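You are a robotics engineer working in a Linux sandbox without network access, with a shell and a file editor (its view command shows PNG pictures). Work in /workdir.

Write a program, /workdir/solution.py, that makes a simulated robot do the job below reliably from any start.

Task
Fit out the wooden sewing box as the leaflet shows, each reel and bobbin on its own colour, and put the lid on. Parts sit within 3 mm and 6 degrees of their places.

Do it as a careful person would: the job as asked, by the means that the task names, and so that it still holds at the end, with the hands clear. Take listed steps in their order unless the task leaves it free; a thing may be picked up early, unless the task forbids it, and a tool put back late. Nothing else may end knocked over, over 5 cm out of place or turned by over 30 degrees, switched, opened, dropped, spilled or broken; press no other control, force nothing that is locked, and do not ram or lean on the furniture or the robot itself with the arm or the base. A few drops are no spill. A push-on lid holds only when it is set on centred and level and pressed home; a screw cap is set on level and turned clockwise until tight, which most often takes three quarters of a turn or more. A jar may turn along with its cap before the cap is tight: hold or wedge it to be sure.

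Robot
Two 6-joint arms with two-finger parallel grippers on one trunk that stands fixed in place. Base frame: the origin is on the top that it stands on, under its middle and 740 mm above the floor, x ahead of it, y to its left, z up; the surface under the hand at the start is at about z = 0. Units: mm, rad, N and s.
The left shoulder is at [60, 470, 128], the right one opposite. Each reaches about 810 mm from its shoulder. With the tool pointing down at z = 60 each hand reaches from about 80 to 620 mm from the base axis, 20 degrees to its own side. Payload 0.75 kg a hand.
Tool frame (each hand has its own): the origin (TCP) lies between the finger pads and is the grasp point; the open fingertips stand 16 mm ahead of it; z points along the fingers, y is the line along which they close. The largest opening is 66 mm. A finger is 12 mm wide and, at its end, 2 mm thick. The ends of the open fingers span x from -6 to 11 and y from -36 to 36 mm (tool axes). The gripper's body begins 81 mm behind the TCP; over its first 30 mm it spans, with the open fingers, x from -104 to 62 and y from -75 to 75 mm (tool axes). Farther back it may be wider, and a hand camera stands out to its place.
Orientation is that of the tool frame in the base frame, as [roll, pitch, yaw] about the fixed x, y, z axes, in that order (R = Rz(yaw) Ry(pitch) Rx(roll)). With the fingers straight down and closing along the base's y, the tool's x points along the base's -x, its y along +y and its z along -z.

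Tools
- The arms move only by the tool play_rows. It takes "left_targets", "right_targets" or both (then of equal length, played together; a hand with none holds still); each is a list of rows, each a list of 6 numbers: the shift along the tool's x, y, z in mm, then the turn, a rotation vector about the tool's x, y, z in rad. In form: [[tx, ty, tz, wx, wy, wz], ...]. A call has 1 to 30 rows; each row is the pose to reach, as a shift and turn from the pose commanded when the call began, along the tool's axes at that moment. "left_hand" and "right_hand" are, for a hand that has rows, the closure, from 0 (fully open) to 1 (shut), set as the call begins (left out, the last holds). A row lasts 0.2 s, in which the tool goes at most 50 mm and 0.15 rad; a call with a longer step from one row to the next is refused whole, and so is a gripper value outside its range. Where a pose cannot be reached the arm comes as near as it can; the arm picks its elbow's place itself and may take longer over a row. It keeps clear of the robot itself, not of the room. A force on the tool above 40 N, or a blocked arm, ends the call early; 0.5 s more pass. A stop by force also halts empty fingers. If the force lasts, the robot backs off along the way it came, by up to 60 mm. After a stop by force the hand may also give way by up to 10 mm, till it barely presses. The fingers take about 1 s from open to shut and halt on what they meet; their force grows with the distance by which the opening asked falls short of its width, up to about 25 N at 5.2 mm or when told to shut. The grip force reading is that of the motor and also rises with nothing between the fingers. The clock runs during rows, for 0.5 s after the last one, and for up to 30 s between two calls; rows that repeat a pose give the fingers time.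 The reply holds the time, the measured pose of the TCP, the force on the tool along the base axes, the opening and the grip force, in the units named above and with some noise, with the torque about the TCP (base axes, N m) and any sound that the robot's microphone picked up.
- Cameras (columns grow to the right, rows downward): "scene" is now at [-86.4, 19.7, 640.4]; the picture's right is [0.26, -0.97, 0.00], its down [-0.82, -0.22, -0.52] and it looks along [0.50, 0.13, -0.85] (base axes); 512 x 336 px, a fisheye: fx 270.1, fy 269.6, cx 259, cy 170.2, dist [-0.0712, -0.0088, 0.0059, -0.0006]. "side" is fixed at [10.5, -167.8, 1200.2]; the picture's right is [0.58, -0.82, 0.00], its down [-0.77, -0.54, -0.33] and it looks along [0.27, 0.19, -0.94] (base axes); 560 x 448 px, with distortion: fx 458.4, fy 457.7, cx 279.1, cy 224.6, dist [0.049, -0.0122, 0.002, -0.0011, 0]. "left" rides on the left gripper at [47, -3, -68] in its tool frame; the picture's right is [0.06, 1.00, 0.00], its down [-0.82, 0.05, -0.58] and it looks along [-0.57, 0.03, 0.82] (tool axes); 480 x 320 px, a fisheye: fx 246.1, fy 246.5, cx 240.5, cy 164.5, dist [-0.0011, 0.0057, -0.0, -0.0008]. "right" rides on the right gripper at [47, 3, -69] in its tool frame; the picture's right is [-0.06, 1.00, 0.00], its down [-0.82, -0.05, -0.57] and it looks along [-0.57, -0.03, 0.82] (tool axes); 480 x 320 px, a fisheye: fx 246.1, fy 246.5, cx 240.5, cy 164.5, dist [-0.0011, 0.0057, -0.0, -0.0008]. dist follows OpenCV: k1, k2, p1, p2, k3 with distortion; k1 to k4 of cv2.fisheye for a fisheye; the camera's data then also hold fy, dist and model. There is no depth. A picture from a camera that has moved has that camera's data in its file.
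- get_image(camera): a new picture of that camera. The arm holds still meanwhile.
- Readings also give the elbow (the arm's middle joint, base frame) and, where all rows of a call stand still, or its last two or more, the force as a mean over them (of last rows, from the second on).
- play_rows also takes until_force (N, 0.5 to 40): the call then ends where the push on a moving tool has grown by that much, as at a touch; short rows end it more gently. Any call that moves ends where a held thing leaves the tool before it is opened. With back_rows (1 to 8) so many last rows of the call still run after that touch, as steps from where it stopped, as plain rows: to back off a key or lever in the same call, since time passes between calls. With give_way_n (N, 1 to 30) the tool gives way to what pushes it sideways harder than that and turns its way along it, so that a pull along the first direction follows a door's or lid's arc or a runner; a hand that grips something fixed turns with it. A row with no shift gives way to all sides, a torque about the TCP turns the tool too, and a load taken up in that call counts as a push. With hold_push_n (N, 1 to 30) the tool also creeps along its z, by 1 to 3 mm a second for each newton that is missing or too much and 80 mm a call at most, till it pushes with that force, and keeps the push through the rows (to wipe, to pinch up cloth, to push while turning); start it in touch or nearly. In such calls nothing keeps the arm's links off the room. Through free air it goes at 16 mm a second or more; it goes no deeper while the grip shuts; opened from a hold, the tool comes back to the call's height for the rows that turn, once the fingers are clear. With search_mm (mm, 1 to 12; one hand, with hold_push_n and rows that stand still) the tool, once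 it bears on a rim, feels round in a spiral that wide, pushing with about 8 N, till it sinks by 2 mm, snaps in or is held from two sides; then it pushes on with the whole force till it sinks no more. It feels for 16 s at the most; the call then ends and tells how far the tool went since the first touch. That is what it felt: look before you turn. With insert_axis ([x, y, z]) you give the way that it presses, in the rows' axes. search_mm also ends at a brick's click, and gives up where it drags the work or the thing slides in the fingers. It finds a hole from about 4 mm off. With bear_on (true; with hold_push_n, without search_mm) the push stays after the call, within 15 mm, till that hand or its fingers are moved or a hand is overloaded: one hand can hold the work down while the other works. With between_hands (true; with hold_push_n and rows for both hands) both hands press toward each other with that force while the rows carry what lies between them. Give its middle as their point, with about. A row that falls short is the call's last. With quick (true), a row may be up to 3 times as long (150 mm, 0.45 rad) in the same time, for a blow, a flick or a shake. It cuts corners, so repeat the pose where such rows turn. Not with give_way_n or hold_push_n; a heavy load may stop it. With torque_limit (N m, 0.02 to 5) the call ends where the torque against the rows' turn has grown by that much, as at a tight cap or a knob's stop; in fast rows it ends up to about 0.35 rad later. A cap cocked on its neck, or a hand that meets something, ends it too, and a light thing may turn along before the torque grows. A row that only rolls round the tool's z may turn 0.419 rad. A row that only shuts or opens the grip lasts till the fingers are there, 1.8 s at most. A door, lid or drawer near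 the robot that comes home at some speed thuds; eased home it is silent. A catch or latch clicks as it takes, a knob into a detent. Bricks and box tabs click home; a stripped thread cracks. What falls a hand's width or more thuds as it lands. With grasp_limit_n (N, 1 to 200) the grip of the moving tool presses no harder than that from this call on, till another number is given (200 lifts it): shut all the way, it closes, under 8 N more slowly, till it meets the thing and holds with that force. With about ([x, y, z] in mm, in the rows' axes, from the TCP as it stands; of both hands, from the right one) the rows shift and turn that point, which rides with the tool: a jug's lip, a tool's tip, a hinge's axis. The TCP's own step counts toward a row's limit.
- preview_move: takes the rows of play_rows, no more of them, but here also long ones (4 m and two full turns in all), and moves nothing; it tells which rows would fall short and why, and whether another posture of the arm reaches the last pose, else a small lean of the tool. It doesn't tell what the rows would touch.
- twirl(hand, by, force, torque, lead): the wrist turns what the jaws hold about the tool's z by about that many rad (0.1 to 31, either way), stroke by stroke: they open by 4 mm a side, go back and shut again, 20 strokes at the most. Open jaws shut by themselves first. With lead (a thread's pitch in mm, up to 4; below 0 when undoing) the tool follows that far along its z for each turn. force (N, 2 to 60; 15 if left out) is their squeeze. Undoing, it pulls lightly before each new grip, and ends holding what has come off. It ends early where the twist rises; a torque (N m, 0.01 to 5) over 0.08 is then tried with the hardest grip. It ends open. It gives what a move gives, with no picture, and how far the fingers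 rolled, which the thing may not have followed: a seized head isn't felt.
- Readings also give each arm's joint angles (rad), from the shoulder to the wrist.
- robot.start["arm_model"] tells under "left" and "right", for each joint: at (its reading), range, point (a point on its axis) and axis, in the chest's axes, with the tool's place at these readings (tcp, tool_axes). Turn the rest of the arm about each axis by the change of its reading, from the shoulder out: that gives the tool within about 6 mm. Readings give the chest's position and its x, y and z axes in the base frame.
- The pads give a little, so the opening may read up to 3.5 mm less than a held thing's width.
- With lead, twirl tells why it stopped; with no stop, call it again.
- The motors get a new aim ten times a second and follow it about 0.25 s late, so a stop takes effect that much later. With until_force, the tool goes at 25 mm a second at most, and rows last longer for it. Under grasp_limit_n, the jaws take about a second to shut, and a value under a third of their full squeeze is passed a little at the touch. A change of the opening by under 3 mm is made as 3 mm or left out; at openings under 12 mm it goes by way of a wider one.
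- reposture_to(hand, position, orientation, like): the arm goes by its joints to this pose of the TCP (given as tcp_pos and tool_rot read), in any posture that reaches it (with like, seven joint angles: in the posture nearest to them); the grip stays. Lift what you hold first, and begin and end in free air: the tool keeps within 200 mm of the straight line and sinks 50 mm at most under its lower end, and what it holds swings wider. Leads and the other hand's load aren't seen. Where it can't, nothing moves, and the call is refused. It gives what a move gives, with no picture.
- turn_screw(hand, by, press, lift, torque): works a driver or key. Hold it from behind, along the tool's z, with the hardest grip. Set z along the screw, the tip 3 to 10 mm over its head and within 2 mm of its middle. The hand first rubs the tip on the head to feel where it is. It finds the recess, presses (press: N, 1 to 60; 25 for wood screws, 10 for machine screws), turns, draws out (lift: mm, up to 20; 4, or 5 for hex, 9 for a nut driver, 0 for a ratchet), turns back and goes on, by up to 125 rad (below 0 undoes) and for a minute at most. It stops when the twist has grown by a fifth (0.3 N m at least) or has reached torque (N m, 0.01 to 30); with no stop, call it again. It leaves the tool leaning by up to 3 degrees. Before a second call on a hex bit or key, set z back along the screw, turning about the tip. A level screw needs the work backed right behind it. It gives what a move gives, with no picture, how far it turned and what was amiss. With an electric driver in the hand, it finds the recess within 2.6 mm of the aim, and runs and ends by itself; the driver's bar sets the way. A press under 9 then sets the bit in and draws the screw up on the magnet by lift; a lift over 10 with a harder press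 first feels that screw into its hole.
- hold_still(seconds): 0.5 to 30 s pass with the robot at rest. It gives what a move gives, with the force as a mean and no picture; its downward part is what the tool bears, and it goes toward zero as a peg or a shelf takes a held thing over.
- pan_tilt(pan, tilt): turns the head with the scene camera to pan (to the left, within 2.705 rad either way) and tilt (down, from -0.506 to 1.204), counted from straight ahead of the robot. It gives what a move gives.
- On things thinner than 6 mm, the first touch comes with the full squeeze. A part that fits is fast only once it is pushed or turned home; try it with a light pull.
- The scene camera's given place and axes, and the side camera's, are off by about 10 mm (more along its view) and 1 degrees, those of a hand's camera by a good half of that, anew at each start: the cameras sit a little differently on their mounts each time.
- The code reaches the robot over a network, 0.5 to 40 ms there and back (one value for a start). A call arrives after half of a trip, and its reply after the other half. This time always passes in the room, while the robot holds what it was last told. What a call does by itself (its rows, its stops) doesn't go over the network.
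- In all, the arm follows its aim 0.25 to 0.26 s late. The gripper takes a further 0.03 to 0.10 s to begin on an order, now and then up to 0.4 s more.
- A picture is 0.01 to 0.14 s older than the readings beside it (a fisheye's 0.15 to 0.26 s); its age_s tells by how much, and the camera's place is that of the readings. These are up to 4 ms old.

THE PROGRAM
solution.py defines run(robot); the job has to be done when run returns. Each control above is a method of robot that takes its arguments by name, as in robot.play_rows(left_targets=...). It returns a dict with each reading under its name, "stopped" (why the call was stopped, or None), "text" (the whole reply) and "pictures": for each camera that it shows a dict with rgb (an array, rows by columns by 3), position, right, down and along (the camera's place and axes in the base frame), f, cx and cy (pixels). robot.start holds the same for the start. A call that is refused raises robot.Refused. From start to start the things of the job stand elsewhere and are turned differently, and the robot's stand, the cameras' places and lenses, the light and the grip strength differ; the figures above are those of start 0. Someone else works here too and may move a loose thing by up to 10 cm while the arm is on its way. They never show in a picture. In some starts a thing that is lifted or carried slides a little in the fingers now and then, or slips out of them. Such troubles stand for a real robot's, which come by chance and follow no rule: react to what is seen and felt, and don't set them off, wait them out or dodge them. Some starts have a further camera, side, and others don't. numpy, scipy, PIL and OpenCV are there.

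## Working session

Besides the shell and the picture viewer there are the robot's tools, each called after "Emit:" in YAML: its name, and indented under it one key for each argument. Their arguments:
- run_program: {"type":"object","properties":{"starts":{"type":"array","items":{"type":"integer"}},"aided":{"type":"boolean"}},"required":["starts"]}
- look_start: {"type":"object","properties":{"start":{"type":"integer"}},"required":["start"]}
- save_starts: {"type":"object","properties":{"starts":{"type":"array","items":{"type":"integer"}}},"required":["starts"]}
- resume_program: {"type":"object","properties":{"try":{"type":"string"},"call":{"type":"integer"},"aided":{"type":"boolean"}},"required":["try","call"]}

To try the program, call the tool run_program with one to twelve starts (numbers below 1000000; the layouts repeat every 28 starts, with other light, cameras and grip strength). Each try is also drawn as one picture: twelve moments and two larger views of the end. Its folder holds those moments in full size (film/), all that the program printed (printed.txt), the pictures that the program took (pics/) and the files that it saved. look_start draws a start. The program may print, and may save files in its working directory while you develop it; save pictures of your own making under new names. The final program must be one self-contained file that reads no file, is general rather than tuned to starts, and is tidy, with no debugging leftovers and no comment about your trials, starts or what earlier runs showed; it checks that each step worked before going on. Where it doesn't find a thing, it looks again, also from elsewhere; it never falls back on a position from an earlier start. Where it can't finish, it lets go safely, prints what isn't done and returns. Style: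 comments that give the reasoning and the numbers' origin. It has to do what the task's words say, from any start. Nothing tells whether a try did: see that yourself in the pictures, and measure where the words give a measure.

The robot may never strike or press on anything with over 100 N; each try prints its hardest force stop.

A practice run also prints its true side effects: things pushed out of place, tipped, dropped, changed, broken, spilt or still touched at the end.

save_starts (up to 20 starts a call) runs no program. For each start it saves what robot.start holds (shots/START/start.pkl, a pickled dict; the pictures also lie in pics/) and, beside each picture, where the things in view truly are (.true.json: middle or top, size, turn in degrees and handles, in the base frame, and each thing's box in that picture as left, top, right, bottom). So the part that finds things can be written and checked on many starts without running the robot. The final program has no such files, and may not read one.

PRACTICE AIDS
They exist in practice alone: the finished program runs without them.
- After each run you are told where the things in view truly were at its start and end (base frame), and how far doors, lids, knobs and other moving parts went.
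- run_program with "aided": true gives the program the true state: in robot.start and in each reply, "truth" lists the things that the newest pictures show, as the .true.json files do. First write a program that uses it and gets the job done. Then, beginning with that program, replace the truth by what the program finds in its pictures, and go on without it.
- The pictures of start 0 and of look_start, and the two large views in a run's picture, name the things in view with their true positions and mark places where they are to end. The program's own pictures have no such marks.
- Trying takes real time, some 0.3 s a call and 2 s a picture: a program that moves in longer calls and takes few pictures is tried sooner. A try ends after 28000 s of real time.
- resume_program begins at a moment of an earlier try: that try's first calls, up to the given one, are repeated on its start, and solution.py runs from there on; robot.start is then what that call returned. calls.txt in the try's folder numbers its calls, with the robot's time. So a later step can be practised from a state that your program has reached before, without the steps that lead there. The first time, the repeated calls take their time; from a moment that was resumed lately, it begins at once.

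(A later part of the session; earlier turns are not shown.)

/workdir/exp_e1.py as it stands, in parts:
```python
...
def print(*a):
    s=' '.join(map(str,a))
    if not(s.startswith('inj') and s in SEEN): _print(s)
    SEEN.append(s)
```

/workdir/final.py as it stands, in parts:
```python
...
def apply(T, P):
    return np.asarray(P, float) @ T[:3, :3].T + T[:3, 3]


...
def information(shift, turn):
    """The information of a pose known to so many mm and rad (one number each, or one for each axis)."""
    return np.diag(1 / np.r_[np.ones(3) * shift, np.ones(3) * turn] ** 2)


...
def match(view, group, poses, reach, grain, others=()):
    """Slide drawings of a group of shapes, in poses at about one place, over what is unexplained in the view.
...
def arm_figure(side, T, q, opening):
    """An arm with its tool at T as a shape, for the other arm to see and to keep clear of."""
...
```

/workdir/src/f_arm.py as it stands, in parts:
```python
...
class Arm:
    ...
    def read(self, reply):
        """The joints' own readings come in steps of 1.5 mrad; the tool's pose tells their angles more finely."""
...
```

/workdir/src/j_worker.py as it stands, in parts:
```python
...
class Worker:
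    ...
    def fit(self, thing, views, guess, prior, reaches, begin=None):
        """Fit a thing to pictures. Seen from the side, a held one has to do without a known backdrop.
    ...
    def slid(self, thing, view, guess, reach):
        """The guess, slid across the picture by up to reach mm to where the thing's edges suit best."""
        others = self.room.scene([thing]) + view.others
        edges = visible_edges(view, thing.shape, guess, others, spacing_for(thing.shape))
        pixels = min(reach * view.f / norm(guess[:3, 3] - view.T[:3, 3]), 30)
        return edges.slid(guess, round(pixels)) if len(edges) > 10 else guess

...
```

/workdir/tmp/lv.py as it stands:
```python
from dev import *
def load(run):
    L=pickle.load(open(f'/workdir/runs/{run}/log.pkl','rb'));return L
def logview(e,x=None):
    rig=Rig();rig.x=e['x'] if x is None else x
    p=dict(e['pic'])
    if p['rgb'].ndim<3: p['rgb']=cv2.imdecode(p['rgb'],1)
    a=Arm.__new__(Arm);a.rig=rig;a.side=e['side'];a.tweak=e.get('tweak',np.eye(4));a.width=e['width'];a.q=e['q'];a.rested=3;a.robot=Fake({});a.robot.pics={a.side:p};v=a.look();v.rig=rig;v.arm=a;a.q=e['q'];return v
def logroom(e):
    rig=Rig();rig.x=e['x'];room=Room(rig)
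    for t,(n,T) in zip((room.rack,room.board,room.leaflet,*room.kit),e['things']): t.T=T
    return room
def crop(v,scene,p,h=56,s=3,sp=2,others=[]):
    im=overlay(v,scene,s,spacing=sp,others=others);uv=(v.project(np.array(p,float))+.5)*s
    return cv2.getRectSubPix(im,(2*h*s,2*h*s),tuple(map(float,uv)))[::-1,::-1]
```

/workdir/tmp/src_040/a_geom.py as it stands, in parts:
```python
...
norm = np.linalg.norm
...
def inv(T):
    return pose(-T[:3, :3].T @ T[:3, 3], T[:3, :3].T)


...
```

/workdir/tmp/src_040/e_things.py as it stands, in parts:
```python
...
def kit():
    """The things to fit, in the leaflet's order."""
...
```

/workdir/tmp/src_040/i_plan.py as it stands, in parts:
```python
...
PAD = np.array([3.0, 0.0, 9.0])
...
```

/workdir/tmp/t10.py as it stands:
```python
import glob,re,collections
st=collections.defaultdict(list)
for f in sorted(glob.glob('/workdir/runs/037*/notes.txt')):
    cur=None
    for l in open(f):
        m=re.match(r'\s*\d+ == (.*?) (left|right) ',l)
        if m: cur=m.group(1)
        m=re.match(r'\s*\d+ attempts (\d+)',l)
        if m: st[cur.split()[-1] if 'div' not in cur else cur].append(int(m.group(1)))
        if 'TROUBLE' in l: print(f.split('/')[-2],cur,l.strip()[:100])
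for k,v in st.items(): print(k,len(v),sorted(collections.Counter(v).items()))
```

Emit:
run_program:
  starts: [153,154,155,156,157,158,159,160,161,162,163,164]
  aided: true

```text
start 153: the program ran to its end; ended at 1113 s after 1076 calls; force stops 0; side effects: none; picture: runs/042_start153/film.png
truly, at the start (base frame, mm): wooden sewing box middle [218.0, 20.0, 34.0], turned -5.0 degrees; long divider middle [364.0, -207.0, 30.0], turned 0.0 degrees; short divider middle [364.0, -175.0, 30.0], turned 0.0 degrees; short divider middle [364.0, -143.0, 30.0], turned 0.0 degrees; red cotton reel middle [534.0, 417.0, 22.0], turned -156.0 degrees; red plastic bobbin middle [354.0, 265.0, 21.0], turned -90.0 degrees; blue cotton reel middle [159.0, 299.0, 22.0], turned 125.0 degrees; blue plastic bobbin middle [354.0, 445.0, 21.0], turned -90.0 degrees; green cotton reel middle [158.0, 361.0, 22.0], turned 28.0 degrees; green plastic bobbin middle [354.0, 385.0, 21.0], turned -90.0 degrees; yellow cotton reel middle [582.0, 350.0, 22.0], turned -128.0 degrees; yellow plastic bobbin middle [354.0, 325.0, 21.0], turned -90.0 degrees; pincushion middle [479.0, 532.0, 18.0], turned 95.0 degrees; round tape measure middle [233.0, 249.0, 17.0], turned 18.0 degrees; silver thimble middle [536.0, 299.0, 11.0], turned 172.0 degrees; needle case middle [249.0, 319.0, 33.0], turned 154.0 degrees
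truly, at the end (base frame, mm): wooden sewing box middle [218.0, 20.0, 34.0], turned -5.0 degrees; long divider middle [218.0, 19.0, 32.0], turned -5.0 degrees; short divider middle [261.0, 16.0, 32.0], turned 85.0 degrees; short divider middle [174.0, 23.0, 32.0], turned 85.0 degrees; red cotton reel middle [114.0, 73.0, 32.0], turned 48.0 degrees; red plastic bobbin middle [204.0, 85.0, 44.0], turned -149.0 degrees; blue cotton reel middle [329.0, 55.0, 32.0], turned -78.0 degrees; blue plastic bobbin middle [239.0, 43.0, 44.0], turned -94.0 degrees; green cotton reel middle [290.0, 57.0, 32.0], turned -109.0 degrees; green plastic bobbin middle [201.0, 47.0, 44.0], turned -38.0 degrees; yellow cotton reel middle [154.0, 70.0, 32.0], turned 58.0 degrees; yellow plastic bobbin middle [242.0, 81.0, 44.0], turned -157.0 degrees; pincushion middle [126.0, -17.0, 28.0], turned -61.0 degrees; round tape measure middle [302.0, -32.0, 21.0], turned 53.0 degrees; silver thimble middle [193.0, -21.0, 41.0], turned 136.0 degrees; needle case middle [234.0, -26.0, 35.0], turned 32.0 degrees
the green reel has been moved
The box is fitted out and its lid is on.
cpu 76 pictures 194

start 154: the program ran to its end; ended at 1221 s after 1159 calls; force stops 0; side effects: none; picture: runs/042_start154/film.png
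truly, at the start (base frame, mm): wooden sewing box middle [262.0, 41.0, 34.0], turned -82.0 degrees; long divider middle [364.0, -207.0, 30.0], turned 0.0 degrees; short divider middle [364.0, -175.0, 30.0], turned 0.0 degrees; short divider middle [364.0, -143.0, 30.0], turned 0.0 degrees; red cotton reel middle [557.0, 317.0, 22.0], turned 7.0 degrees; red plastic bobbin middle [336.0, 285.0, 21.0], turned -90.0 degrees; blue cotton reel middle [462.0, 363.0, 14.0], turned 89.0 degrees; blue plastic bobbin middle [334.0, 465.0, 21.0], turned -90.0 degrees; green cotton reel middle [346.0, 556.0, 22.0], turned -73.0 degrees; green plastic bobbin middle [335.0, 405.0, 21.0], turned -90.0 degrees; yellow cotton reel middle [427.0, 162.0, 22.0], turned -140.0 degrees; yellow plastic bobbin middle [335.0, 345.0, 21.0], turned -90.0 degrees; pincushion middle [268.0, 520.0, 21.0], turned 76.0 degrees; round tape measure middle [216.0, 282.0, 18.0], turned -91.0 degrees; silver thimble middle [230.0, 394.0, 19.0], turned -14.0 degrees; needle case middle [177.0, 223.0, 25.0], turned -38.0 degrees
truly, at the end (base frame, mm): wooden sewing box middle [262.0, 41.0, 34.0], turned -82.0 degrees; long divider middle [262.0, 41.0, 32.0], turned 98.0 degrees; short divider middle [268.0, -2.0, 32.0], turned -172.0 degrees; short divider middle [256.0, 85.0, 32.0], turned -172.0 degrees; red cotton reel middle [290.0, 155.0, 32.0], turned 29.0 degrees; red plastic bobbin middle [322.0, 69.0, 44.0], turned -20.0 degrees; blue cotton reel middle [322.0, -60.0, 32.0], turned -131.0 degrees; blue plastic bobbin middle [289.0, 26.0, 44.0], turned 171.0 degrees; green cotton reel middle [316.0, -20.0, 32.0], turned 153.0 degrees; green plastic bobbin middle [284.0, 64.0, 44.0],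 turned -149.0 degrees; yellow cotton reel middle [295.0, 115.0, 32.0], turned -177.0 degrees; yellow plastic bobbin middle [327.0, 31.0, 44.0], turned -37.0 degrees; pincushion middle [204.0, 123.0, 28.0], turned -156.0 degrees; round tape measure middle [231.0, -52.0, 21.0], turned -132.0 degrees; silver thimble middle [216.0, 53.0, 41.0], turned 175.0 degrees; needle case middle [222.0, 16.0, 35.0], turned -57.0 degrees
the green reel has been moved
The box is fitted out and its lid is on.
cpu 100 pictures 215

start 155: the program ran to its end; ended at 1409 s after 1323 calls; force stops 0; side effects: none; picture: runs/042_start155/film.png
truly, at the start (base frame, mm): wooden sewing box middle [339.0, 39.0, 34.0], turned -88.0 degrees; long divider middle [277.0, -205.0, 30.0], turned 2.0 degrees; short divider middle [276.0, -173.0, 30.0], turned 2.0 degrees; short divider middle [275.0, -142.0, 30.0], turned 2.0 degrees; red cotton reel middle [462.0, 285.0, 14.0], turned -92.0 degrees; red plastic bobbin middle [343.0, 250.0, 21.0], turned -88.0 degrees; blue cotton reel middle [191.0, 343.0, 14.0], turned 91.0 degrees; blue plastic bobbin middle [337.0, 430.0, 21.0], turned -88.0 degrees; green cotton reel middle [457.0, 510.0, 22.0], turned 155.0 degrees; green plastic bobbin middle [339.0, 370.0, 21.0], turned -88.0 degrees; yellow cotton reel middle [475.0, 66.0, 22.0], turned -73.0 degrees; yellow plastic bobbin middle [341.0, 310.0, 21.0], turned -88.0 degrees; pincushion middle [177.0, 554.0, 18.0], turned -102.0 degrees; round tape measure middle [229.0, 241.0, 19.0], turned 48.0 degrees; silver thimble middle [491.0, 210.0, 11.0], turned 178.0 degrees; needle case middle [505.0, 304.0, 25.0], turned -123.0 degrees
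truly, at the end (base frame, mm): wooden sewing box middle [339.0, 39.0, 34.0], turned -88.0 degrees; long divider middle [339.0, 38.0, 32.0], turned 92.0 degrees; short divider middle [340.0, -5.0, 32.0], turned 1.0 degrees; short divider middle [338.0, 82.0, 32.0], turned 2.0 degrees; red cotton reel middle [380.0, 147.0, 32.0], turned -72.0 degrees; red plastic bobbin middle [401.0, 59.0, 44.0], turned -42.0 degrees; blue cotton reel middle [386.0, -68.0, 32.0], turned -34.0 degrees; blue plastic bobbin middle [364.0, 20.0, 44.0], turned -146.0 degrees; green cotton reel middle [385.0, -28.0, 32.0], turned 63.0 degrees; green plastic bobbin middle [363.0, 59.0, 44.0], turned -152.0 degrees; yellow cotton reel middle [381.0, 108.0, 32.0], turned -164.0 degrees; yellow plastic bobbin middle [403.0, 21.0, 44.0], turned 169.0 degrees; pincushion middle [293.0, 124.0, 28.0], turned -174.0 degrees; round tape measure middle [298.0, -52.0, 21.0], turned -40.0 degrees; silver thimble middle [295.0, 56.0, 41.0], turned 134.0 degrees; needle case middle [296.0, 18.0, 35.0], turned 168.0 degrees
the other hand can't take the short divider
The box is fitted out and its lid is on.
cpu 219 pictures 229

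start 156: the program ran to its end; ended at 1154 s after 1128 calls; force stops 0; side effects: none; picture: runs/042_start156/film.png
truly, at the start (base frame, mm): wooden sewing box middle [305.0, 16.0, 34.0], turned 0.0 degrees; long divider middle [312.0, -205.0, 30.0], turned 21.0 degrees; short divider middle [300.0, -175.0, 30.0], turned 21.0 degrees; short divider middle [289.0, -146.0, 30.0], turned 21.0 degrees; red cotton reel middle [493.0, 210.0, 22.0], turned 78.0 degrees; red plastic bobbin middle [354.0, 215.0, 21.0], turned -90.0 degrees; blue cotton reel middle [570.0, 365.0, 22.0], turned 91.0 degrees; blue plastic bobbin middle [354.0, 395.0, 21.0], turned -90.0 degrees; green cotton reel middle [342.0, 511.0, 22.0], turned 170.0 degrees; green plastic bobbin middle [354.0, 335.0, 21.0], turned -90.0 degrees; yellow cotton reel middle [198.0, 182.0, 22.0], turned 19.0 degrees; yellow plastic bobbin middle [354.0, 275.0, 21.0], turned -90.0 degrees; pincushion middle [260.0, 426.0, 26.0], turned 127.0 degrees; round tape measure middle [381.0, 160.0, 15.0], turned 164.0 degrees; silver thimble middle [433.0, 263.0, 19.0], turned -53.0 degrees; needle case middle [414.0, 455.0, 9.0], turned -1.0 degrees
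truly, at the end (base frame, mm): wooden sewing box middle [305.0, 16.0, 34.0], turned 1.0 degrees; long divider middle [305.0, 16.0, 32.0], turned 1.0 degrees; short divider middle [349.0, 16.0, 32.0], turned 91.0 degrees; short divider middle [261.0, 15.0, 32.0], turned 91.0 degrees; red cotton reel middle [197.0, 59.0, 32.0], turned -71.0 degrees; red plastic bobbin middle [285.0, 79.0, 44.0], turned 168.0 degrees; blue cotton reel middle [413.0, 61.0, 32.0], turned 99.0 degrees; blue plastic bobbin middle [323.0, 41.0, 44.0], turned -72.0 degrees; green cotton reel middle [373.0, 60.0, 32.0], turned -128.0 degrees; green plastic bobbin middle [286.0, 40.0, 44.0], turned -78.0 degrees; yellow cotton reel middle [236.0, 59.0, 32.0], turned 80.0 degrees; yellow plastic bobbin middle [324.0, 79.0, 44.0], turned -167.0 degrees; pincushion middle [217.0, -29.0, 28.0], turned 1.0 degrees; round tape measure middle [393.0, -26.0, 21.0], turned -150.0 degrees; silver thimble middle [286.0, -29.0, 41.0], turned -35.0 degrees; needle case middle [326.0, -28.0, 35.0], turned 99.0 degrees
stopped in row 20 (left hand): the held thing left the tool; the commanded pose is now the measured one
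The box is fitted out and its lid is on.
cpu 98 pictures 208

start 157: the program ran to its end; ended at 994 s after 1022 calls; force stops 0; side effects: none; picture: runs/042_start157/film.png
truly, at the start (base frame, mm): wooden sewing box middle [228.0, 48.0, 34.0], turned 26.0 degrees; long divider middle [351.0, -204.0, 30.0], turned 5.0 degrees; short divider middle [348.0, -172.0, 30.0], turned 5.0 degrees; short divider middle [345.0, -141.0, 30.0], turned 5.0 degrees; red cotton reel middle [442.0, 432.0, 30.0], turned 75.0 degrees; red plastic bobbin middle [354.0, 265.0, 21.0], turned -90.0 degrees; blue cotton reel middle [484.0, 208.0, 22.0], turned -159.0 degrees; blue plastic bobbin middle [354.0, 445.0, 21.0], turned -90.0 degrees; green cotton reel middle [167.0, 378.0, 22.0], turned 106.0 degrees; green plastic bobbin middle [354.0, 385.0, 21.0], turned -90.0 degrees; yellow cotton reel middle [241.0, 584.0, 22.0], turned -43.0 degrees; yellow plastic bobbin middle [354.0, 325.0, 21.0], turned -90.0 degrees; pincushion middle [532.0, 294.0, 18.0], turned -86.0 degrees; round tape measure middle [418.0, 561.0, 11.0], turned -169.0 degrees; silver thimble middle [584.0, 439.0, 11.0], turned -68.0 degrees; needle case middle [243.0, 317.0, 33.0], turned -31.0 degrees
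truly, at the end (base frame, mm): wooden sewing box middle [228.0, 47.0, 34.0], turned 27.0 degrees; long divider middle [228.0, 47.0, 32.0], turned -153.0 degrees; short divider middle [267.0, 67.0, 32.0], turned 116.0 degrees; short divider middle [189.0, 27.0, 32.0], turned 117.0 degrees; red cotton reel middle [112.0, 38.0, 32.0], turned -51.0 degrees; red plastic bobbin middle [183.0, 95.0, 44.0], turned -110.0 degrees; blue cotton reel middle [305.0, 134.0, 32.0], turned 92.0 degrees; blue plastic bobbin middle [234.0, 78.0, 44.0], turned 149.0 degrees; green cotton reel middle [269.0, 116.0, 32.0], turned 148.0 degrees; green plastic bobbin middle [200.0, 61.0, 44.0], turned 179.0 degrees; yellow cotton reel middle [147.0, 56.0, 32.0], turned 73.0 degrees; yellow plastic bobbin middle [217.0, 112.0, 44.0], turned -111.0 degrees; pincushion middle [167.0, -33.0, 28.0], turned -162.0 degrees; round tape measure middle [327.0, 47.0, 21.0], turned 150.0 degrees; silver thimble middle [229.0, -1.0, 41.0], turned 154.0 degrees; needle case middle [266.0, 17.0, 35.0], turned 26.0 degrees
The box is fitted out and its lid is on.
cpu 61 pictures 183

start 158: the program ran to its end; ended at 1185 s after 1123 calls; force stops 0; side effects: none; picture: runs/042_start158/film.png
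truly, at the start (base frame, mm): wooden sewing box middle [279.0, -9.0, 34.0], turned -90.0 degrees; long divider middle [309.0, -281.0, 30.0], turned -15.0 degrees; short divider middle [317.0, -250.0, 30.0], turned -15.0 degrees; short divider middle [325.0, -219.0, 30.0], turned -15.0 degrees; red cotton reel middle [100.0, 29.0, 22.0], turned -100.0 degrees; red plastic bobbin middle [304.0, 215.0, 21.0], turned -90.0 degrees; blue cotton reel middle [393.0, 221.0, 30.0], turned -126.0 degrees; blue plastic bobbin middle [304.0, 395.0, 21.0], turned -90.0 degrees; green cotton reel middle [246.0, 402.0, 30.0], turned -157.0 degrees; green plastic bobbin middle [304.0, 335.0, 21.0], turned -90.0 degrees; yellow cotton reel middle [396.0, 505.0, 22.0], turned 39.0 degrees; yellow plastic bobbin middle [304.0, 275.0, 21.0], turned -90.0 degrees; pincushion middle [64.0, 219.0, 18.0], turned 49.0 degrees; round tape measure middle [407.0, 335.0, 16.0], turned -64.0 degrees; silver thimble middle [94.0, 115.0, 11.0], turned 0.0 degrees; needle case middle [548.0, 218.0, 25.0], turned -34.0 degrees
truly, at the end (base frame, mm): wooden sewing box middle [279.0, -9.0, 34.0], turned -90.0 degrees; long divider middle [280.0, -9.0, 32.0], turned 90.0 degrees; short divider middle [280.0, -53.0, 32.0], turned 0.0 degrees; short divider middle [280.0, 35.0, 32.0], turned 0.0 degrees; red cotton reel middle [323.0, 99.0, 32.0], turned 161.0 degrees; red plastic bobbin middle [343.0, 10.0, 44.0], turned 122.0 degrees; blue cotton reel middle [324.0, -116.0, 32.0], turned 174.0 degrees; blue plastic bobbin middle [304.0, -27.0, 44.0], turned -150.0 degrees; green cotton reel middle [323.0, -77.0, 32.0], turned -171.0 degrees; green plastic bobbin middle [304.0, 10.0, 44.0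], turned -150.0 degrees; yellow cotton reel middle [323.0, 60.0, 32.0], turned 1.0 degrees; yellow plastic bobbin middle [342.0, -28.0, 44.0], turned -75.0 degrees; pincushion middle [236.0, 79.0, 28.0], turned -162.0 degrees; round tape measure middle [235.0, -97.0, 21.0], turned 56.0 degrees; silver thimble middle [235.0, 11.0, 41.0], turned 45.0 degrees; needle case middle [236.0, -29.0, 35.0], turned -152.0 degrees
the fingers missed the tape measure
The box is fitted out and its lid is on.
cpu 86 pictures 204

start 159: the program ran to its end; ended at 1304 s after 1206 calls; force stops 0; side effects: none; picture: runs/042_start159/film.png
truly, at the start (base frame, mm): wooden sewing box middle [325.0, 44.0, 34.0], turned -83.0 degrees; long divider middle [376.0, -211.0, 30.0], turned -5.0 degrees; short divider middle [379.0, -179.0, 30.0], turned -5.0 degrees; short divider middle [382.0, -147.0, 30.0], turned -5.0 degrees; red cotton reel middle [152.0, 314.0, 22.0], turned 168.0 degrees; red plastic bobbin middle [354.0, 265.0, 21.0], turned -90.0 degrees; blue cotton reel middle [363.0, 551.0, 22.0], turned 125.0 degrees; blue plastic bobbin middle [354.0, 445.0, 21.0], turned -90.0 degrees; green cotton reel middle [122.0, 161.0, 22.0], turned -55.0 degrees; green plastic bobbin middle [354.0, 385.0, 21.0], turned -90.0 degrees; yellow cotton reel middle [480.0, 315.0, 14.0], turned -92.0 degrees; yellow plastic bobbin middle [354.0, 325.0, 21.0], turned -90.0 degrees; pincushion middle [513.0, 443.0, 18.0], turned 122.0 degrees; round tape measure middle [239.0, 568.0, 11.0], turned 36.0 degrees; silver thimble middle [470.0, 158.0, 11.0], turned -85.0 degrees; needle case middle [276.0, 205.0, 9.0], turned 0.0 degrees
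truly, at the end (base frame, mm): wooden sewing box middle [325.0, 44.0, 34.0], turned -83.0 degrees; long divider middle [325.0, 44.0, 32.0], turned 97.0 degrees; short divider middle [331.0, 1.0, 32.0], turned 7.0 degrees; short divider middle [319.0, 87.0, 32.0], turned -173.0 degrees; red cotton reel middle [354.0, 157.0, 32.0], turned 131.0 degrees; red plastic bobbin middle [385.0, 71.0, 44.0], turned -39.0 degrees; blue cotton reel middle [382.0, -57.0, 32.0], turned 33.0 degrees; blue plastic bobbin middle [352.0, 28.0, 44.0], turned -175.0 degrees; green cotton reel middle [377.0, -18.0, 32.0], turned -4.0 degrees; green plastic bobbin middle [347.0, 67.0, 44.0], turned -174.0 degrees; yellow cotton reel middle [360.0, 117.0, 32.0], turned -65.0 degrees; yellow plastic bobbin middle [390.0, 34.0, 44.0], turned -141.0 degrees; pincushion middle [272.0, 126.0, 28.0], turned 79.0 degrees; round tape measure middle [293.0, -49.0, 21.0], turned 150.0 degrees; silver thimble middle [279.0, 57.0, 41.0], turned -108.0 degrees; needle case middle [284.0, 19.0, 35.0], turned 130.0 degrees
stopped in row 6 (right hand): the held thing left the tool; the commanded pose is now the measured one
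The box is fitted out and its lid is on.
cpu 120 pictures 234

start 160: the program ran to its end; ended at 1224 s after 1233 calls; force stops 0; side effects: none; picture: runs/042_start160/film.png
truly, at the start (base frame, mm): wooden sewing box middle [233.0, 3.0, 34.0], turned 96.0 degrees; long divider middle [311.0, -250.0, 30.0], turned 6.0 degrees; short divider middle [307.0, -218.0, 30.0], turned 6.0 degrees; short divider middle [304.0, -186.0, 30.0], turned 6.0 degrees; red cotton reel middle [199.0, 335.0, 30.0], turned -136.0 degrees; red plastic bobbin middle [304.0, 215.0, 21.0], turned -90.0 degrees; blue cotton reel middle [321.0, 484.0, 22.0], turned -78.0 degrees; blue plastic bobbin middle [304.0, 395.0, 21.0], turned -90.0 degrees; green cotton reel middle [260.0, 349.0, 30.0], turned -128.0 degrees; green plastic bobbin middle [304.0, 335.0, 21.0], turned -90.0 degrees; yellow cotton reel middle [219.0, 494.0, 22.0], turned 109.0 degrees; yellow plastic bobbin middle [304.0, 275.0, 21.0], turned -90.0 degrees; pincushion middle [535.0, 334.0, 18.0], turned 158.0 degrees; round tape measure middle [116.0, 240.0, 11.0], turned -26.0 degrees; silver thimble middle [446.0, 393.0, 11.0], turned 59.0 degrees; needle case middle [343.0, 332.0, 33.0], turned -70.0 degrees
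truly, at the end (base frame, mm): wooden sewing box middle [233.0, 3.0, 34.0], turned 96.0 degrees; long divider middle [233.0, 3.0, 32.0], turned 96.0 degrees; short divider middle [228.0, 47.0, 32.0], turned 6.0 degrees; short divider middle [237.0, -41.0, 32.0], turned 6.0 degrees; red cotton reel middle [200.0, -109.0, 32.0], turned -101.0 degrees; red plastic bobbin middle [172.0, -22.0, 44.0], turned 145.0 degrees; blue cotton reel middle [178.0, 106.0, 32.0], turned -162.0 degrees; blue plastic bobbin middle [206.0, 19.0, 44.0], turned -72.0 degrees; green cotton reel middle [181.0, 67.0, 32.0], turned -124.0 degrees; green plastic bobbin middle [210.0, -18.0, 44.0], turned 154.0 degrees; yellow cotton reel middle [195.0, -69.0, 32.0], turned -127.0 degrees; yellow plastic bobbin middle [168.0, 16.0, 44.0], turned 80.0 degrees; pincushion middle [287.0, -80.0, 28.0], turned 136.0 degrees; round tape measure middle [268.0, 96.0, 21.0], turned -141.0 degrees; silver thimble middle [279.0, -13.0, 41.0], turned -25.0 degrees; needle case middle [274.0, 27.0, 35.0], turned -121.0 degrees
the lid would not go in
The box is fitted out and its lid is on.
cpu 86 pictures 229

start 161: the program ran to its end; ended at 1203 s after 1166 calls; force stops 0; side effects: none; picture: runs/042_start161/film.png
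truly, at the start (base frame, mm): wooden sewing box middle [246.0, 42.0, 34.0], turned -167.0 degrees; long divider middle [324.0, -207.0, 30.0], turned 2.0 degrees; short divider middle [322.0, -175.0, 30.0], turned 2.0 degrees; short divider middle [321.0, -143.0, 30.0], turned 2.0 degrees; red cotton reel middle [467.0, 344.0, 22.0], turned 151.0 degrees; red plastic bobbin middle [354.0, 265.0, 21.0], turned -90.0 degrees; blue cotton reel middle [119.0, 204.0, 22.0], turned 90.0 degrees; blue plastic bobbin middle [354.0, 445.0, 21.0], turned -90.0 degrees; green cotton reel middle [553.0, 462.0, 22.0], turned -17.0 degrees; green plastic bobbin middle [354.0, 385.0, 21.0], turned -90.0 degrees; yellow cotton reel middle [491.0, 210.0, 22.0], turned 103.0 degrees; yellow plastic bobbin middle [354.0, 325.0, 21.0], turned -90.0 degrees; pincushion middle [231.0, 461.0, 23.0], turned 66.0 degrees; round tape measure middle [165.0, 346.0, 11.0], turned 47.0 degrees; silver thimble middle [341.0, 204.0, 9.0], turned 179.0 degrees; needle case middle [292.0, 392.0, 33.0], turned -153.0 degrees
truly, at the end (base frame, mm): wooden sewing box middle [246.0, 42.0, 34.0], turned -167.0 degrees; long divider middle [246.0, 42.0, 32.0], turned -167.0 degrees; short divider middle [203.0, 33.0, 32.0], turned 103.0 degrees; short divider middle [289.0, 52.0, 32.0], turned 103.0 degrees; red cotton reel middle [361.0, 23.0, 32.0], turned -178.0 degrees; red plastic bobbin middle [279.0, -15.0, 44.0], turned -88.0 degrees; blue cotton reel middle [151.0, -25.0, 32.0], turned 44.0 degrees; blue plastic bobbin middle [233.0, 14.0, 44.0], turned -74.0 degrees; green cotton reel middle [190.0, -16.0, 32.0], turned 179.0 degrees; green plastic bobbin middle [270.0, 22.0, 44.0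], turned 148.0 degrees; yellow cotton reel middle [322.0, 14.0, 32.0], turned 144.0 degrees; yellow plastic bobbin middle [242.0, -24.0, 44.0], turned -64.0 degrees; pincushion middle [321.0, 104.0, 28.0], turned -67.0 degrees; round tape measure middle [151.0, 65.0, 21.0], turned 105.0 degrees; silver thimble middle [257.0, 90.0, 41.0], turned -21.0 degrees; needle case middle [216.0, 80.0, 35.0], turned 56.0 degrees
The box is fitted out and its lid is on.
cpu 87 pictures 208

start 162: the program ran to its end; ended at 1131 s after 1088 calls; force stops 0; side effects: none; picture: runs/042_start162/film.png
truly, at the start (base frame, mm): wooden sewing box middle [320.0, -35.0, 34.0], turned -12.0 degrees; long divider middle [360.0, -257.0, 30.0], turned 1.0 degrees; short divider middle [359.0, -225.0, 30.0], turned 1.0 degrees; short divider middle [358.0, -194.0, 30.0], turned 1.0 degrees; red cotton reel middle [455.0, 152.0, 14.0], turned -134.0 degrees; red plastic bobbin middle [354.0, 215.0, 21.0], turned -90.0 degrees; blue cotton reel middle [141.0, 309.0, 22.0], turned -176.0 degrees; blue plastic bobbin middle [354.0, 395.0, 21.0], turned -90.0 degrees; green cotton reel middle [187.0, 174.0, 22.0], turned -96.0 degrees; green plastic bobbin middle [354.0, 335.0, 21.0], turned -90.0 degrees; yellow cotton reel middle [546.0, 409.0, 22.0], turned 56.0 degrees; yellow plastic bobbin middle [354.0, 275.0, 21.0], turned -90.0 degrees; pincushion middle [230.0, 488.0, 18.0], turned -115.0 degrees; round tape measure middle [298.0, 231.0, 19.0], turned -96.0 degrees; silver thimble middle [342.0, 151.0, 11.0], turned -42.0 degrees; needle case middle [548.0, 314.0, 25.0], turned 67.0 degrees
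truly, at the end (base frame, mm): wooden sewing box middle [320.0, -35.0, 34.0], turned -12.0 degrees; long divider middle [320.0, -35.0, 32.0], turned 168.0 degrees; short divider middle [363.0, -44.0, 32.0], turned 78.0 degrees; short divider middle [277.0, -26.0, 32.0], turned 78.0 degrees; red cotton reel middle [223.0, 29.0, 32.0], turned -66.0 degrees; red plastic bobbin middle [313.0, 30.0, 44.0], turned -133.0 degrees; blue cotton reel middle [434.0, -14.0, 32.0], turned -7.0 degrees; blue plastic bobbin middle [344.0, -15.0, 44.0], turned 151.0 degrees; green cotton reel middle [395.0, -6.0, 32.0], turned -4.0 degrees; green plastic bobbin middle [306.0, -7.0, 44.0], turned -71.0 degrees; yellow cotton reel middle [262.0, 22.0, 32.0], turned 44.0 degrees; yellow plastic bobbin middle [351.0, 23.0, 44.0], turned -143.0 degrees; pincushion middle [224.0, -61.0, 28.0], turned -37.0 degrees; round tape measure middle [398.0, -96.0, 21.0], turned 151.0 degrees; silver thimble middle [293.0, -74.0, 41.0], turned 6.0 degrees; needle case middle [331.0, -83.0, 35.0], turned 25.0 degrees
The box is fitted out and its lid is on.
cpu 96 pictures 201

start 163: the program ran to its end; ended at 1109 s after 1063 calls; force stops 0; side effects: none; picture: runs/042_start163/film.png
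truly, at the start (base frame, mm): wooden sewing box middle [217.0, 45.0, 34.0], turned -91.0 degrees; long divider middle [330.0, -217.0, 30.0], turned 17.0 degrees; short divider middle [320.0, -186.0, 30.0], turned 17.0 degrees; short divider middle [311.0, -156.0, 30.0], turned 17.0 degrees; red cotton reel middle [436.0, 169.0, 22.0], turned -74.0 degrees; red plastic bobbin middle [354.0, 265.0, 21.0], turned -90.0 degrees; blue cotton reel middle [292.0, 208.0, 14.0], turned 180.0 degrees; blue plastic bobbin middle [354.0, 445.0, 21.0], turned -90.0 degrees; green cotton reel middle [406.0, 355.0, 30.0], turned -1.0 degrees; green plastic bobbin middle [354.0, 385.0, 21.0], turned -90.0 degrees; yellow cotton reel middle [313.0, 397.0, 30.0], turned -175.0 degrees; yellow plastic bobbin middle [354.0, 325.0, 21.0], turned -90.0 degrees; pincushion middle [117.0, 296.0, 18.0], turned -158.0 degrees; round tape measure middle [343.0, 550.0, 11.0], turned -178.0 degrees; silver thimble middle [214.0, 439.0, 11.0], turned -144.0 degrees; needle case middle [343.0, 166.0, 25.0], turned 89.0 degrees
truly, at the end (base frame, mm): wooden sewing box middle [217.0, 46.0, 34.0], turned -91.0 degrees; long divider middle [217.0, 46.0, 32.0], turned 89.0 degrees; short divider middle [216.0, 2.0, 32.0], turned 179.0 degrees; short divider middle [218.0, 89.0, 32.0], turned -2.0 degrees; red cotton reel middle [264.0, 152.0, 32.0], turned -122.0 degrees; red plastic bobbin middle [281.0, 63.0, 44.0], turned -13.0 degrees; blue cotton reel middle [258.0, -63.0, 32.0], turned -56.0 degrees; blue plastic bobbin middle [242.0, 26.0, 44.0], turned -99.0 degrees; green cotton reel middle [259.0, -23.0, 32.0], turned -28.0 degrees; green plastic bobbin middle [243.0, 64.0, 44.0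], turned -173.0 degrees; yellow cotton reel middle [263.0, 113.0, 32.0], turned 92.0 degrees; yellow plastic bobbin middle [280.0, 25.0, 44.0], turned -127.0 degrees; pincushion middle [173.0, 135.0, 28.0], turned -176.0 degrees; round tape measure middle [171.0, -40.0, 21.0], turned 17.0 degrees; silver thimble middle [174.0, 66.0, 41.0], turned 125.0 degrees; needle case middle [173.0, 26.0, 35.0], turned 126.0 degrees
The box is fitted out and its lid is on.
cpu 81 pictures 197

start 164: the program ran to its end; ended at 1073 s after 1074 calls; force stops 0; side effects: none; picture: runs/042_start164/film.png
truly, at the start (base frame, mm): wooden sewing box middle [224.0, 55.0, 34.0], turned 91.0 degrees; long divider middle [304.0, -201.0, 30.0], turned 5.0 degrees; short divider middle [301.0, -169.0, 30.0], turned 5.0 degrees; short divider middle [299.0, -137.0, 30.0], turned 5.0 degrees; red cotton reel middle [388.0, 114.0, 22.0], turned 11.0 degrees; red plastic bobbin middle [354.0, 265.0, 21.0], turned -90.0 degrees; blue cotton reel middle [474.0, 271.0, 22.0], turned -70.0 degrees; blue plastic bobbin middle [354.0, 445.0, 21.0], turned -90.0 degrees; green cotton reel middle [443.0, 519.0, 14.0], turned -177.0 degrees; green plastic bobbin middle [354.0, 385.0, 21.0], turned -90.0 degrees; yellow cotton reel middle [494.0, 389.0, 22.0], turned 44.0 degrees; yellow plastic bobbin middle [354.0, 325.0, 21.0], turned -90.0 degrees; pincushion middle [220.0, 436.0, 21.0], turned 128.0 degrees; round tape measure middle [187.0, 290.0, 11.0], turned -143.0 degrees; silver thimble middle [436.0, 185.0, 11.0], turned -123.0 degrees; needle case middle [317.0, 387.0, 33.0], turned -65.0 degrees
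truly, at the end (base frame, mm): wooden sewing box middle [224.0, 55.0, 34.0], turned 91.0 degrees; long divider middle [223.0, 55.0, 32.0], turned 91.0 degrees; short divider middle [223.0, 99.0, 32.0], turned -179.0 degrees; short divider middle [224.0, 11.0, 32.0], turned -179.0 degrees; red cotton reel middle [181.0, -53.0, 32.0], turned -12.0 degrees; red plastic bobbin middle [160.0, 36.0, 44.0], turned 162.0 degrees; blue cotton reel middle [178.0, 162.0, 32.0], turned -133.0 degrees; blue plastic bobbin middle [198.0, 74.0, 44.0], turned -100.0 degrees; green cotton reel middle [179.0, 123.0, 32.0], turned -171.0 degrees; green plastic bobbin middle [199.0, 36.0, 44.0], turned 118.0 degrees; yellow cotton reel middle [181.0, -13.0, 32.0], turned 42.0 degrees; yellow plastic bobbin middle [161.0, 74.0, 44.0], turned 107.0 degrees; pincushion middle [267.0, -33.0, 28.0], turned -34.0 degrees; round tape measure middle [267.0, 144.0, 21.0], turned 11.0 degrees; silver thimble middle [268.0, 34.0, 41.0], turned 162.0 degrees; needle case middle [267.0, 75.0, 35.0], turned -141.0 degrees
the yellow reel has been moved
The box is fitted out and its lid is on.
cpu 81 pictures 195
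```

```bash
cd /workdir; ls runs/042_start155 | head; cat > tmp/chk.py <<'E'
import pickle,glob,sys,numpy as np
S={'red cotton reel':(-108,44,32),'yellow cotton reel':(-68,44,32),'green cotton reel':(68,44,32),'blue cotton reel':(108,44,32),'red plastic bobbin':(-19,63,44),'yellow plastic bobbin':(19,63,44),'green plastic bobbin':(-19,25,44),'blue plastic bobbin':(19,25,44),'round tape measure':(88,-44,21),'pincushion':(-88,-44,28),'needle case':(20,-44,35),'silver thimble':(-20,-44,41),'long divider':(0,0,32)}
for d in sorted(glob.glob('/workdir/runs/%s_*'%sys.argv[1])):
    L=pickle.load(open(d+'/log.pkl','rb'))['log'];last={}
    for e in L:
        tr=e['truth'] or [];b=[t for t in tr if 'box' in t['name']]
        if not b: continue
        a=np.radians(b[0]['yaw']);R=np.array([[np.cos(a),np.sin(a),0],[-np.sin(a),np.cos(a),0],[0,0,1]])
        for t in tr: last[t['name']]=(R@(np.array(t['centre'])-np.array(b[0]['centre'])*(1,1,0)),t.get('tilt',0))
    k=np.sign(last['red cotton reel'][0][1])
    err={n:(np.linalg.norm(last[n][0]*(k,k,1)-S[n]),last[n][1]) for n in S}
    w=max(err,key=lambda n:err[n][0]);print(d[-3:],w,round(err[w][0],1),'tilt',max(min(e[1],180-e[1]) for e in err.values()),[ (n,v[0].round(1),v[1]) for n,v in last.items() if 'lid' in n])
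E
python tmp/chk.py 042; sed -i 's/037\*/042*/' tmp/t10.py; python tmp/t10.py; grep -n "== short" -A22 runs/042_start155/notes.txt | cut -c1-130 | grep -v "large\|check\|found" | head -50
```

```text
calls.txt
film
film.png
log.pkl
notes.txt
pics
printed.txt
solution.py
153 silver thimble 1.7 tilt 0 []
154 pincushion 2.4 tilt 0 []
155 pincushion 1.8 tilt 0 []
156 green cotton reel 1.4 tilt 0 []
157 pincushion 2.7 tilt 0 []
158 blue cotton reel 1.4 tilt 0 []
159 red cotton reel 1.6 tilt 0 []
160 green cotton reel 1.5 tilt 0 []
161 silver thimble 1.5 tilt 0 []
162 silver thimble 1.7 tilt 0 []
163 red cotton reel 1.7 tilt 0 []
164 pincushion 2.6 tilt 0 []
042_start153 green reel 80 TROUBLE Trouble('the green reel has been moved')
042_start154 green reel 86 TROUBLE Trouble('the green reel has been moved')
042_start155 short divider 56 TROUBLE Trouble("the other hand can't take the short divider")
042_start156 needle case 145 TROUBLE Trouble('stopped in row 20 (left hand): the held thing left the tool; the commanded pose
042_start158 tape measure 141 TROUBLE Trouble('the fingers missed the tape measure')
042_start159 long divider 31 TROUBLE Trouble('stopped in row 6 (right hand): the held thing left the tool; the commanded pose 
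042_start160 lid 215 TROUBLE Trouble('the lid would not go in')
042_start164 yellow reel 78 TROUBLE Trouble('the yellow reel has been moved')
long divider 12 [(1, 8), (2, 3), (3, 1)]
short divider 24 [(1, 18), (2, 5), (3, 1)]
reel 48 [(1, 46), (2, 2)]
bobbin 48 [(1, 46), (2, 2)]
measure 12 [(1, 12)]
case 12 [(1, 12)]
thimble 12 [(1, 11), (2, 1)]
pincushion 12 [(1, 12)]
lid 12 [(1, 6), (2, 6)]
118: 49 == short divider right hand 5.33 [ 276.5 -140.4    8. ] 0.00
119- 50 refit short divider 96 0.59 [ 0.5 -1.4  0.6]
120- 51 refit short divider 117 0.62 [-0.1 -0.  -1. ]
121- 51 grasp [-0.8 -0.6 -4.3] 3.10
122- 52 load 52 0.54 0.54 [-1.1  0.  -0.   0.   0.5  0.4] w 3.10
123- 52 stands [(126, (0.77)), (127, (0.78))]
124- 53 load 44 0.57 0.57 [-0.1  0.1 -0.  -0.3  0.   0.1] w 3.10
125- 54 refit short divider 78 0.32 [-0.   0.8 -0.1]
126- 55 refit short divider 78 0.33 [ 0.5  0.6 -0. ]
127- 56 refit short divider 82 0.33 [0.3 0.6 0.1]
128- 56 TROUBLE Trouble("the other hand can't take the short divider")
129- 57 load 44 0.75 0.75 [-0.   0.2 -0.  -0.2 -0.   0.1] w 3.10
130- 58 load 46 0.63 0.63 [-0.1  0.1 -0.  -0.2 -0.   0.1] w 3.10
131- 59 refit short divider 80 0.39 [0.5 1.8 0.2]
132- 60 refit short divider 70 0.27 [0.2 0.5 0.5]
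133- 60 grasp [-0.1  0.5  2.4] 3.10
134- 61 load 48 0.25 0.25 [ 0.1  0.1  0.1  0.4  0.  -0.1] w 3.10
135- 61 spin 0.38 [0.4]
136- 62 load 52 0.44 0.44 [ 0.   0.1 -0.   0.4  0.   0. ] w 3.10
137- 63 helper 0.78
138- 65 load 190 0.68 0.68 [ 0.   0.  -2.   0.3 -0.3  0.1] w 3.10
139- 65 arrive [(1202, (0.85)), (871, (0.78))]
140- 67 load 195 0.65 0.65 [ 0.  -0.   0.2 -0.  -0.2  0. ] w 3.10
--
163: 82 == short divider right seat 2.02 [ 277.8 -172.4    8. ] 0.00
164- 83 refit short divider 91 0.56 [-0.8 -1.2 -0.1]
165- 84 refit short divider 95 0.51 [-0.   0.6  0.6]
166- 84 grasp [ 0.1 -0.9 -2. ] 3.10
167- 85 load 47 0.74 0.74 [ 0.1 -0.1  0.2  0.2  0.1  0.4] w 3.10
168- 85 stands [(70, (0.84)), (71, (0.83))]
169- 85 spin 0.50 [0.5]
170- 86 load 48 0.21 0.21 [ 0.  -0.1  0.  -0.   0.  -0. ] w 3.10
171- 87 helper 0.84
172- 89 load 194 0.61 0.61 [ 1.  -0.2 -0.2 -0.  -0.1 -0.1] w 3.10
173- 89 arrive [(786, (0.88)), (915, (0.83))]
174- 91 load 194 0.61 0.61 [-0.2 -0.1 -0.   0.1  0.2  0.1] w 3.10
175- 91 off [ 0.4 -0.4 60.9] [ 0.1  0.1 -0.2] [ 5.8 12.4  1.2]
176- 91 over 61.10
177- 93 load 200 0.57 0.57 [ 0.   0.2 -0.5 -0.1  0.3  0.1] w 3.10
178- 93 off [-0.3 -0.6 53.2] [ 0.4  0.1 -0.2] [0.1 0.7 1. ]
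179- 95 load 185 0.57 0.57 [-0.1 -0.1  0.3 -0.  -0.4 -0.1] w 3.10
180- 95 off [ 0.4  0.2 62.2] [ 0.3 -0.3  0.1] [0.5 2.9 3.3]
181- 95 over 62.70
182- 97 load 199 0.62 0.62 [ 0.  -0.1  0.   0.1 -0.1 -0.1] w 3.10
183- 97 off [ 0.1 -0.4 44.9] [-0.2  0.   0.1] [2.4 4.3 2.6]
184- 99 load 197 0.60 0.60 [ 0.2  0.  -0.2  0.   0.1  0. ] w 3.10
185- 99 off [-0.3  0.1 40.7] [-0.1  0.   0. ] [0.6 1.2 1.1]
```

```bash
cd /workdir; cat > tmp/u5.py <<'E'
exec(open('tmp/lv.py').read())
import re
for d in sorted(glob.glob('runs/042_*'))+sorted(glob.glob('runs/037_*')):
    N=open(d+'/notes.txt').read().split('\n');L=None
    for l in N:
        m=re.match(r'\s*(\d+) refit (short|long) divider (\d+) (\S+)',l)
        if not m: continue
        L=L or pickle.load(open(d+'/log.pkl','rb'))['log'];i=int(m.group(1))-1;e=L[i]
        room=logroom(e);ts=[t for t in room.kit[:3] if t.T is not None and t.T[2,3]>60]
        if not ts: continue
        t=ts[0];v=logview(e);mate='left' if e['side']=='right' else 'right';q,wd=e['other']
        v.others=[arm_figure(mate,room.rig.tool(mate,q),q,wd)]
        w=Worker.__new__(Worker);w.room=room;w.rig=room.rig;T0=t.T;out=[]
        for whole in (False,True):
            v.from_the_side=whole;t.T=T0
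            prior=information((7,7,2),(0.012,0.012,0.05))
            f=max((w.fit(t,[v],T0,prior,(4,3,2),b) for b in (T0,w.slid(t,v,T0,10))),key=lambda f:f.share);out.append(f)
        tool=room.rig.tool(e['side'],e['q'])
        print(d[-3:],i,m.group(4),[(f.count,round(float(f.share),2)) for f in out],apply(inv(out[0].T),apply(out[1].T,apply(inv(out[0].T),apply(tool,PAD))*(1,0,0)+(0,0,40))).round(1)[1:]-(0,40))
E
./py tmp/u5.py | head -50
```

```text
154 41 1.00 [(66, 0.77), (144, 0.95)] [0.1 0.8]
154 42 0.94 [(64, 0.94), (67, 0.96)] [ 0.  -0.2]
155 53 0.32 [(80, 0.33), (96, 0.68)] [-0.   0.2]
155 54 0.33 [(78, 0.35), (96, 0.71)] [-0.   0.1]
155 55 0.33 [(83, 0.36), (98, 0.68)] [-0.1  0.5]
155 58 0.39 [(81, 0.41), (99, 0.74)] [-0.1  0.1]
155 59 0.27 [(68, 0.25), (96, 0.67)] [-0.1  0.2]
159 55 0.88 [(32, 0.88), (63, 0.68)] [0. 0.]
159 56 0.57 [(31, 0.68), (137, 0.82)] [-0.2  0.9]
163 46 0.57 [(98, 0.56), (116, 0.93)] [0.1 0. ]
163 47 0.70 [(105, 0.68), (107, 0.69)] [-0.  0.]
164 57 0.98 [(60, 0.98), (63, 0.98)] [0. 0.]
164 58 0.95 [(61, 0.93), (61, 1.0)] [-0.  0.]
113 53 0.70 [(119, 0.65), (148, 0.92)] [ 0.  -0.4]
113 54 0.83 [(38, 0.84), (72, 0.69)] [0.1 0.2]
114 39 0.55 [(67, 0.6), (138, 0.79)] [0.  0.2]
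114 40 0.57 [(91, 0.6), (120, 0.78)] [0.  0.1]
120 60 0.56 [(75, 0.53), (101, 0.76)] [0.2 0.9]
120 61 0.49 [(85, 0.48), (107, 0.71)] [0.1 0. ]
rt4 49 0.84 [(71, 0.83), (104, 0.92)] [-0.   0.2]
rt4 50 0.60 [(67, 0.72), (107, 0.94)] [ 0.  -0.6]
t96 65 0.42 [(62, 0.44), (120, 0.69)] [ 0.9 -0.6]
t96 66 0.27 [(94, 0.33), (121, 0.55)] [1.4 1.1]
t98 51 0.80 [(100, 0.8), (103, 0.82)] [ 0.  -0.1]
t98 52 0.64 [(83, 0.6), (99, 0.73)] [-0.  -0.2]
t99 60 0.90 [(66, 0.68), (90, 0.96)] [ 0.4 -0.9]
t99 61 0.33 [(50, 0.5), (106, 0.71)] [0.5 0.2]
```

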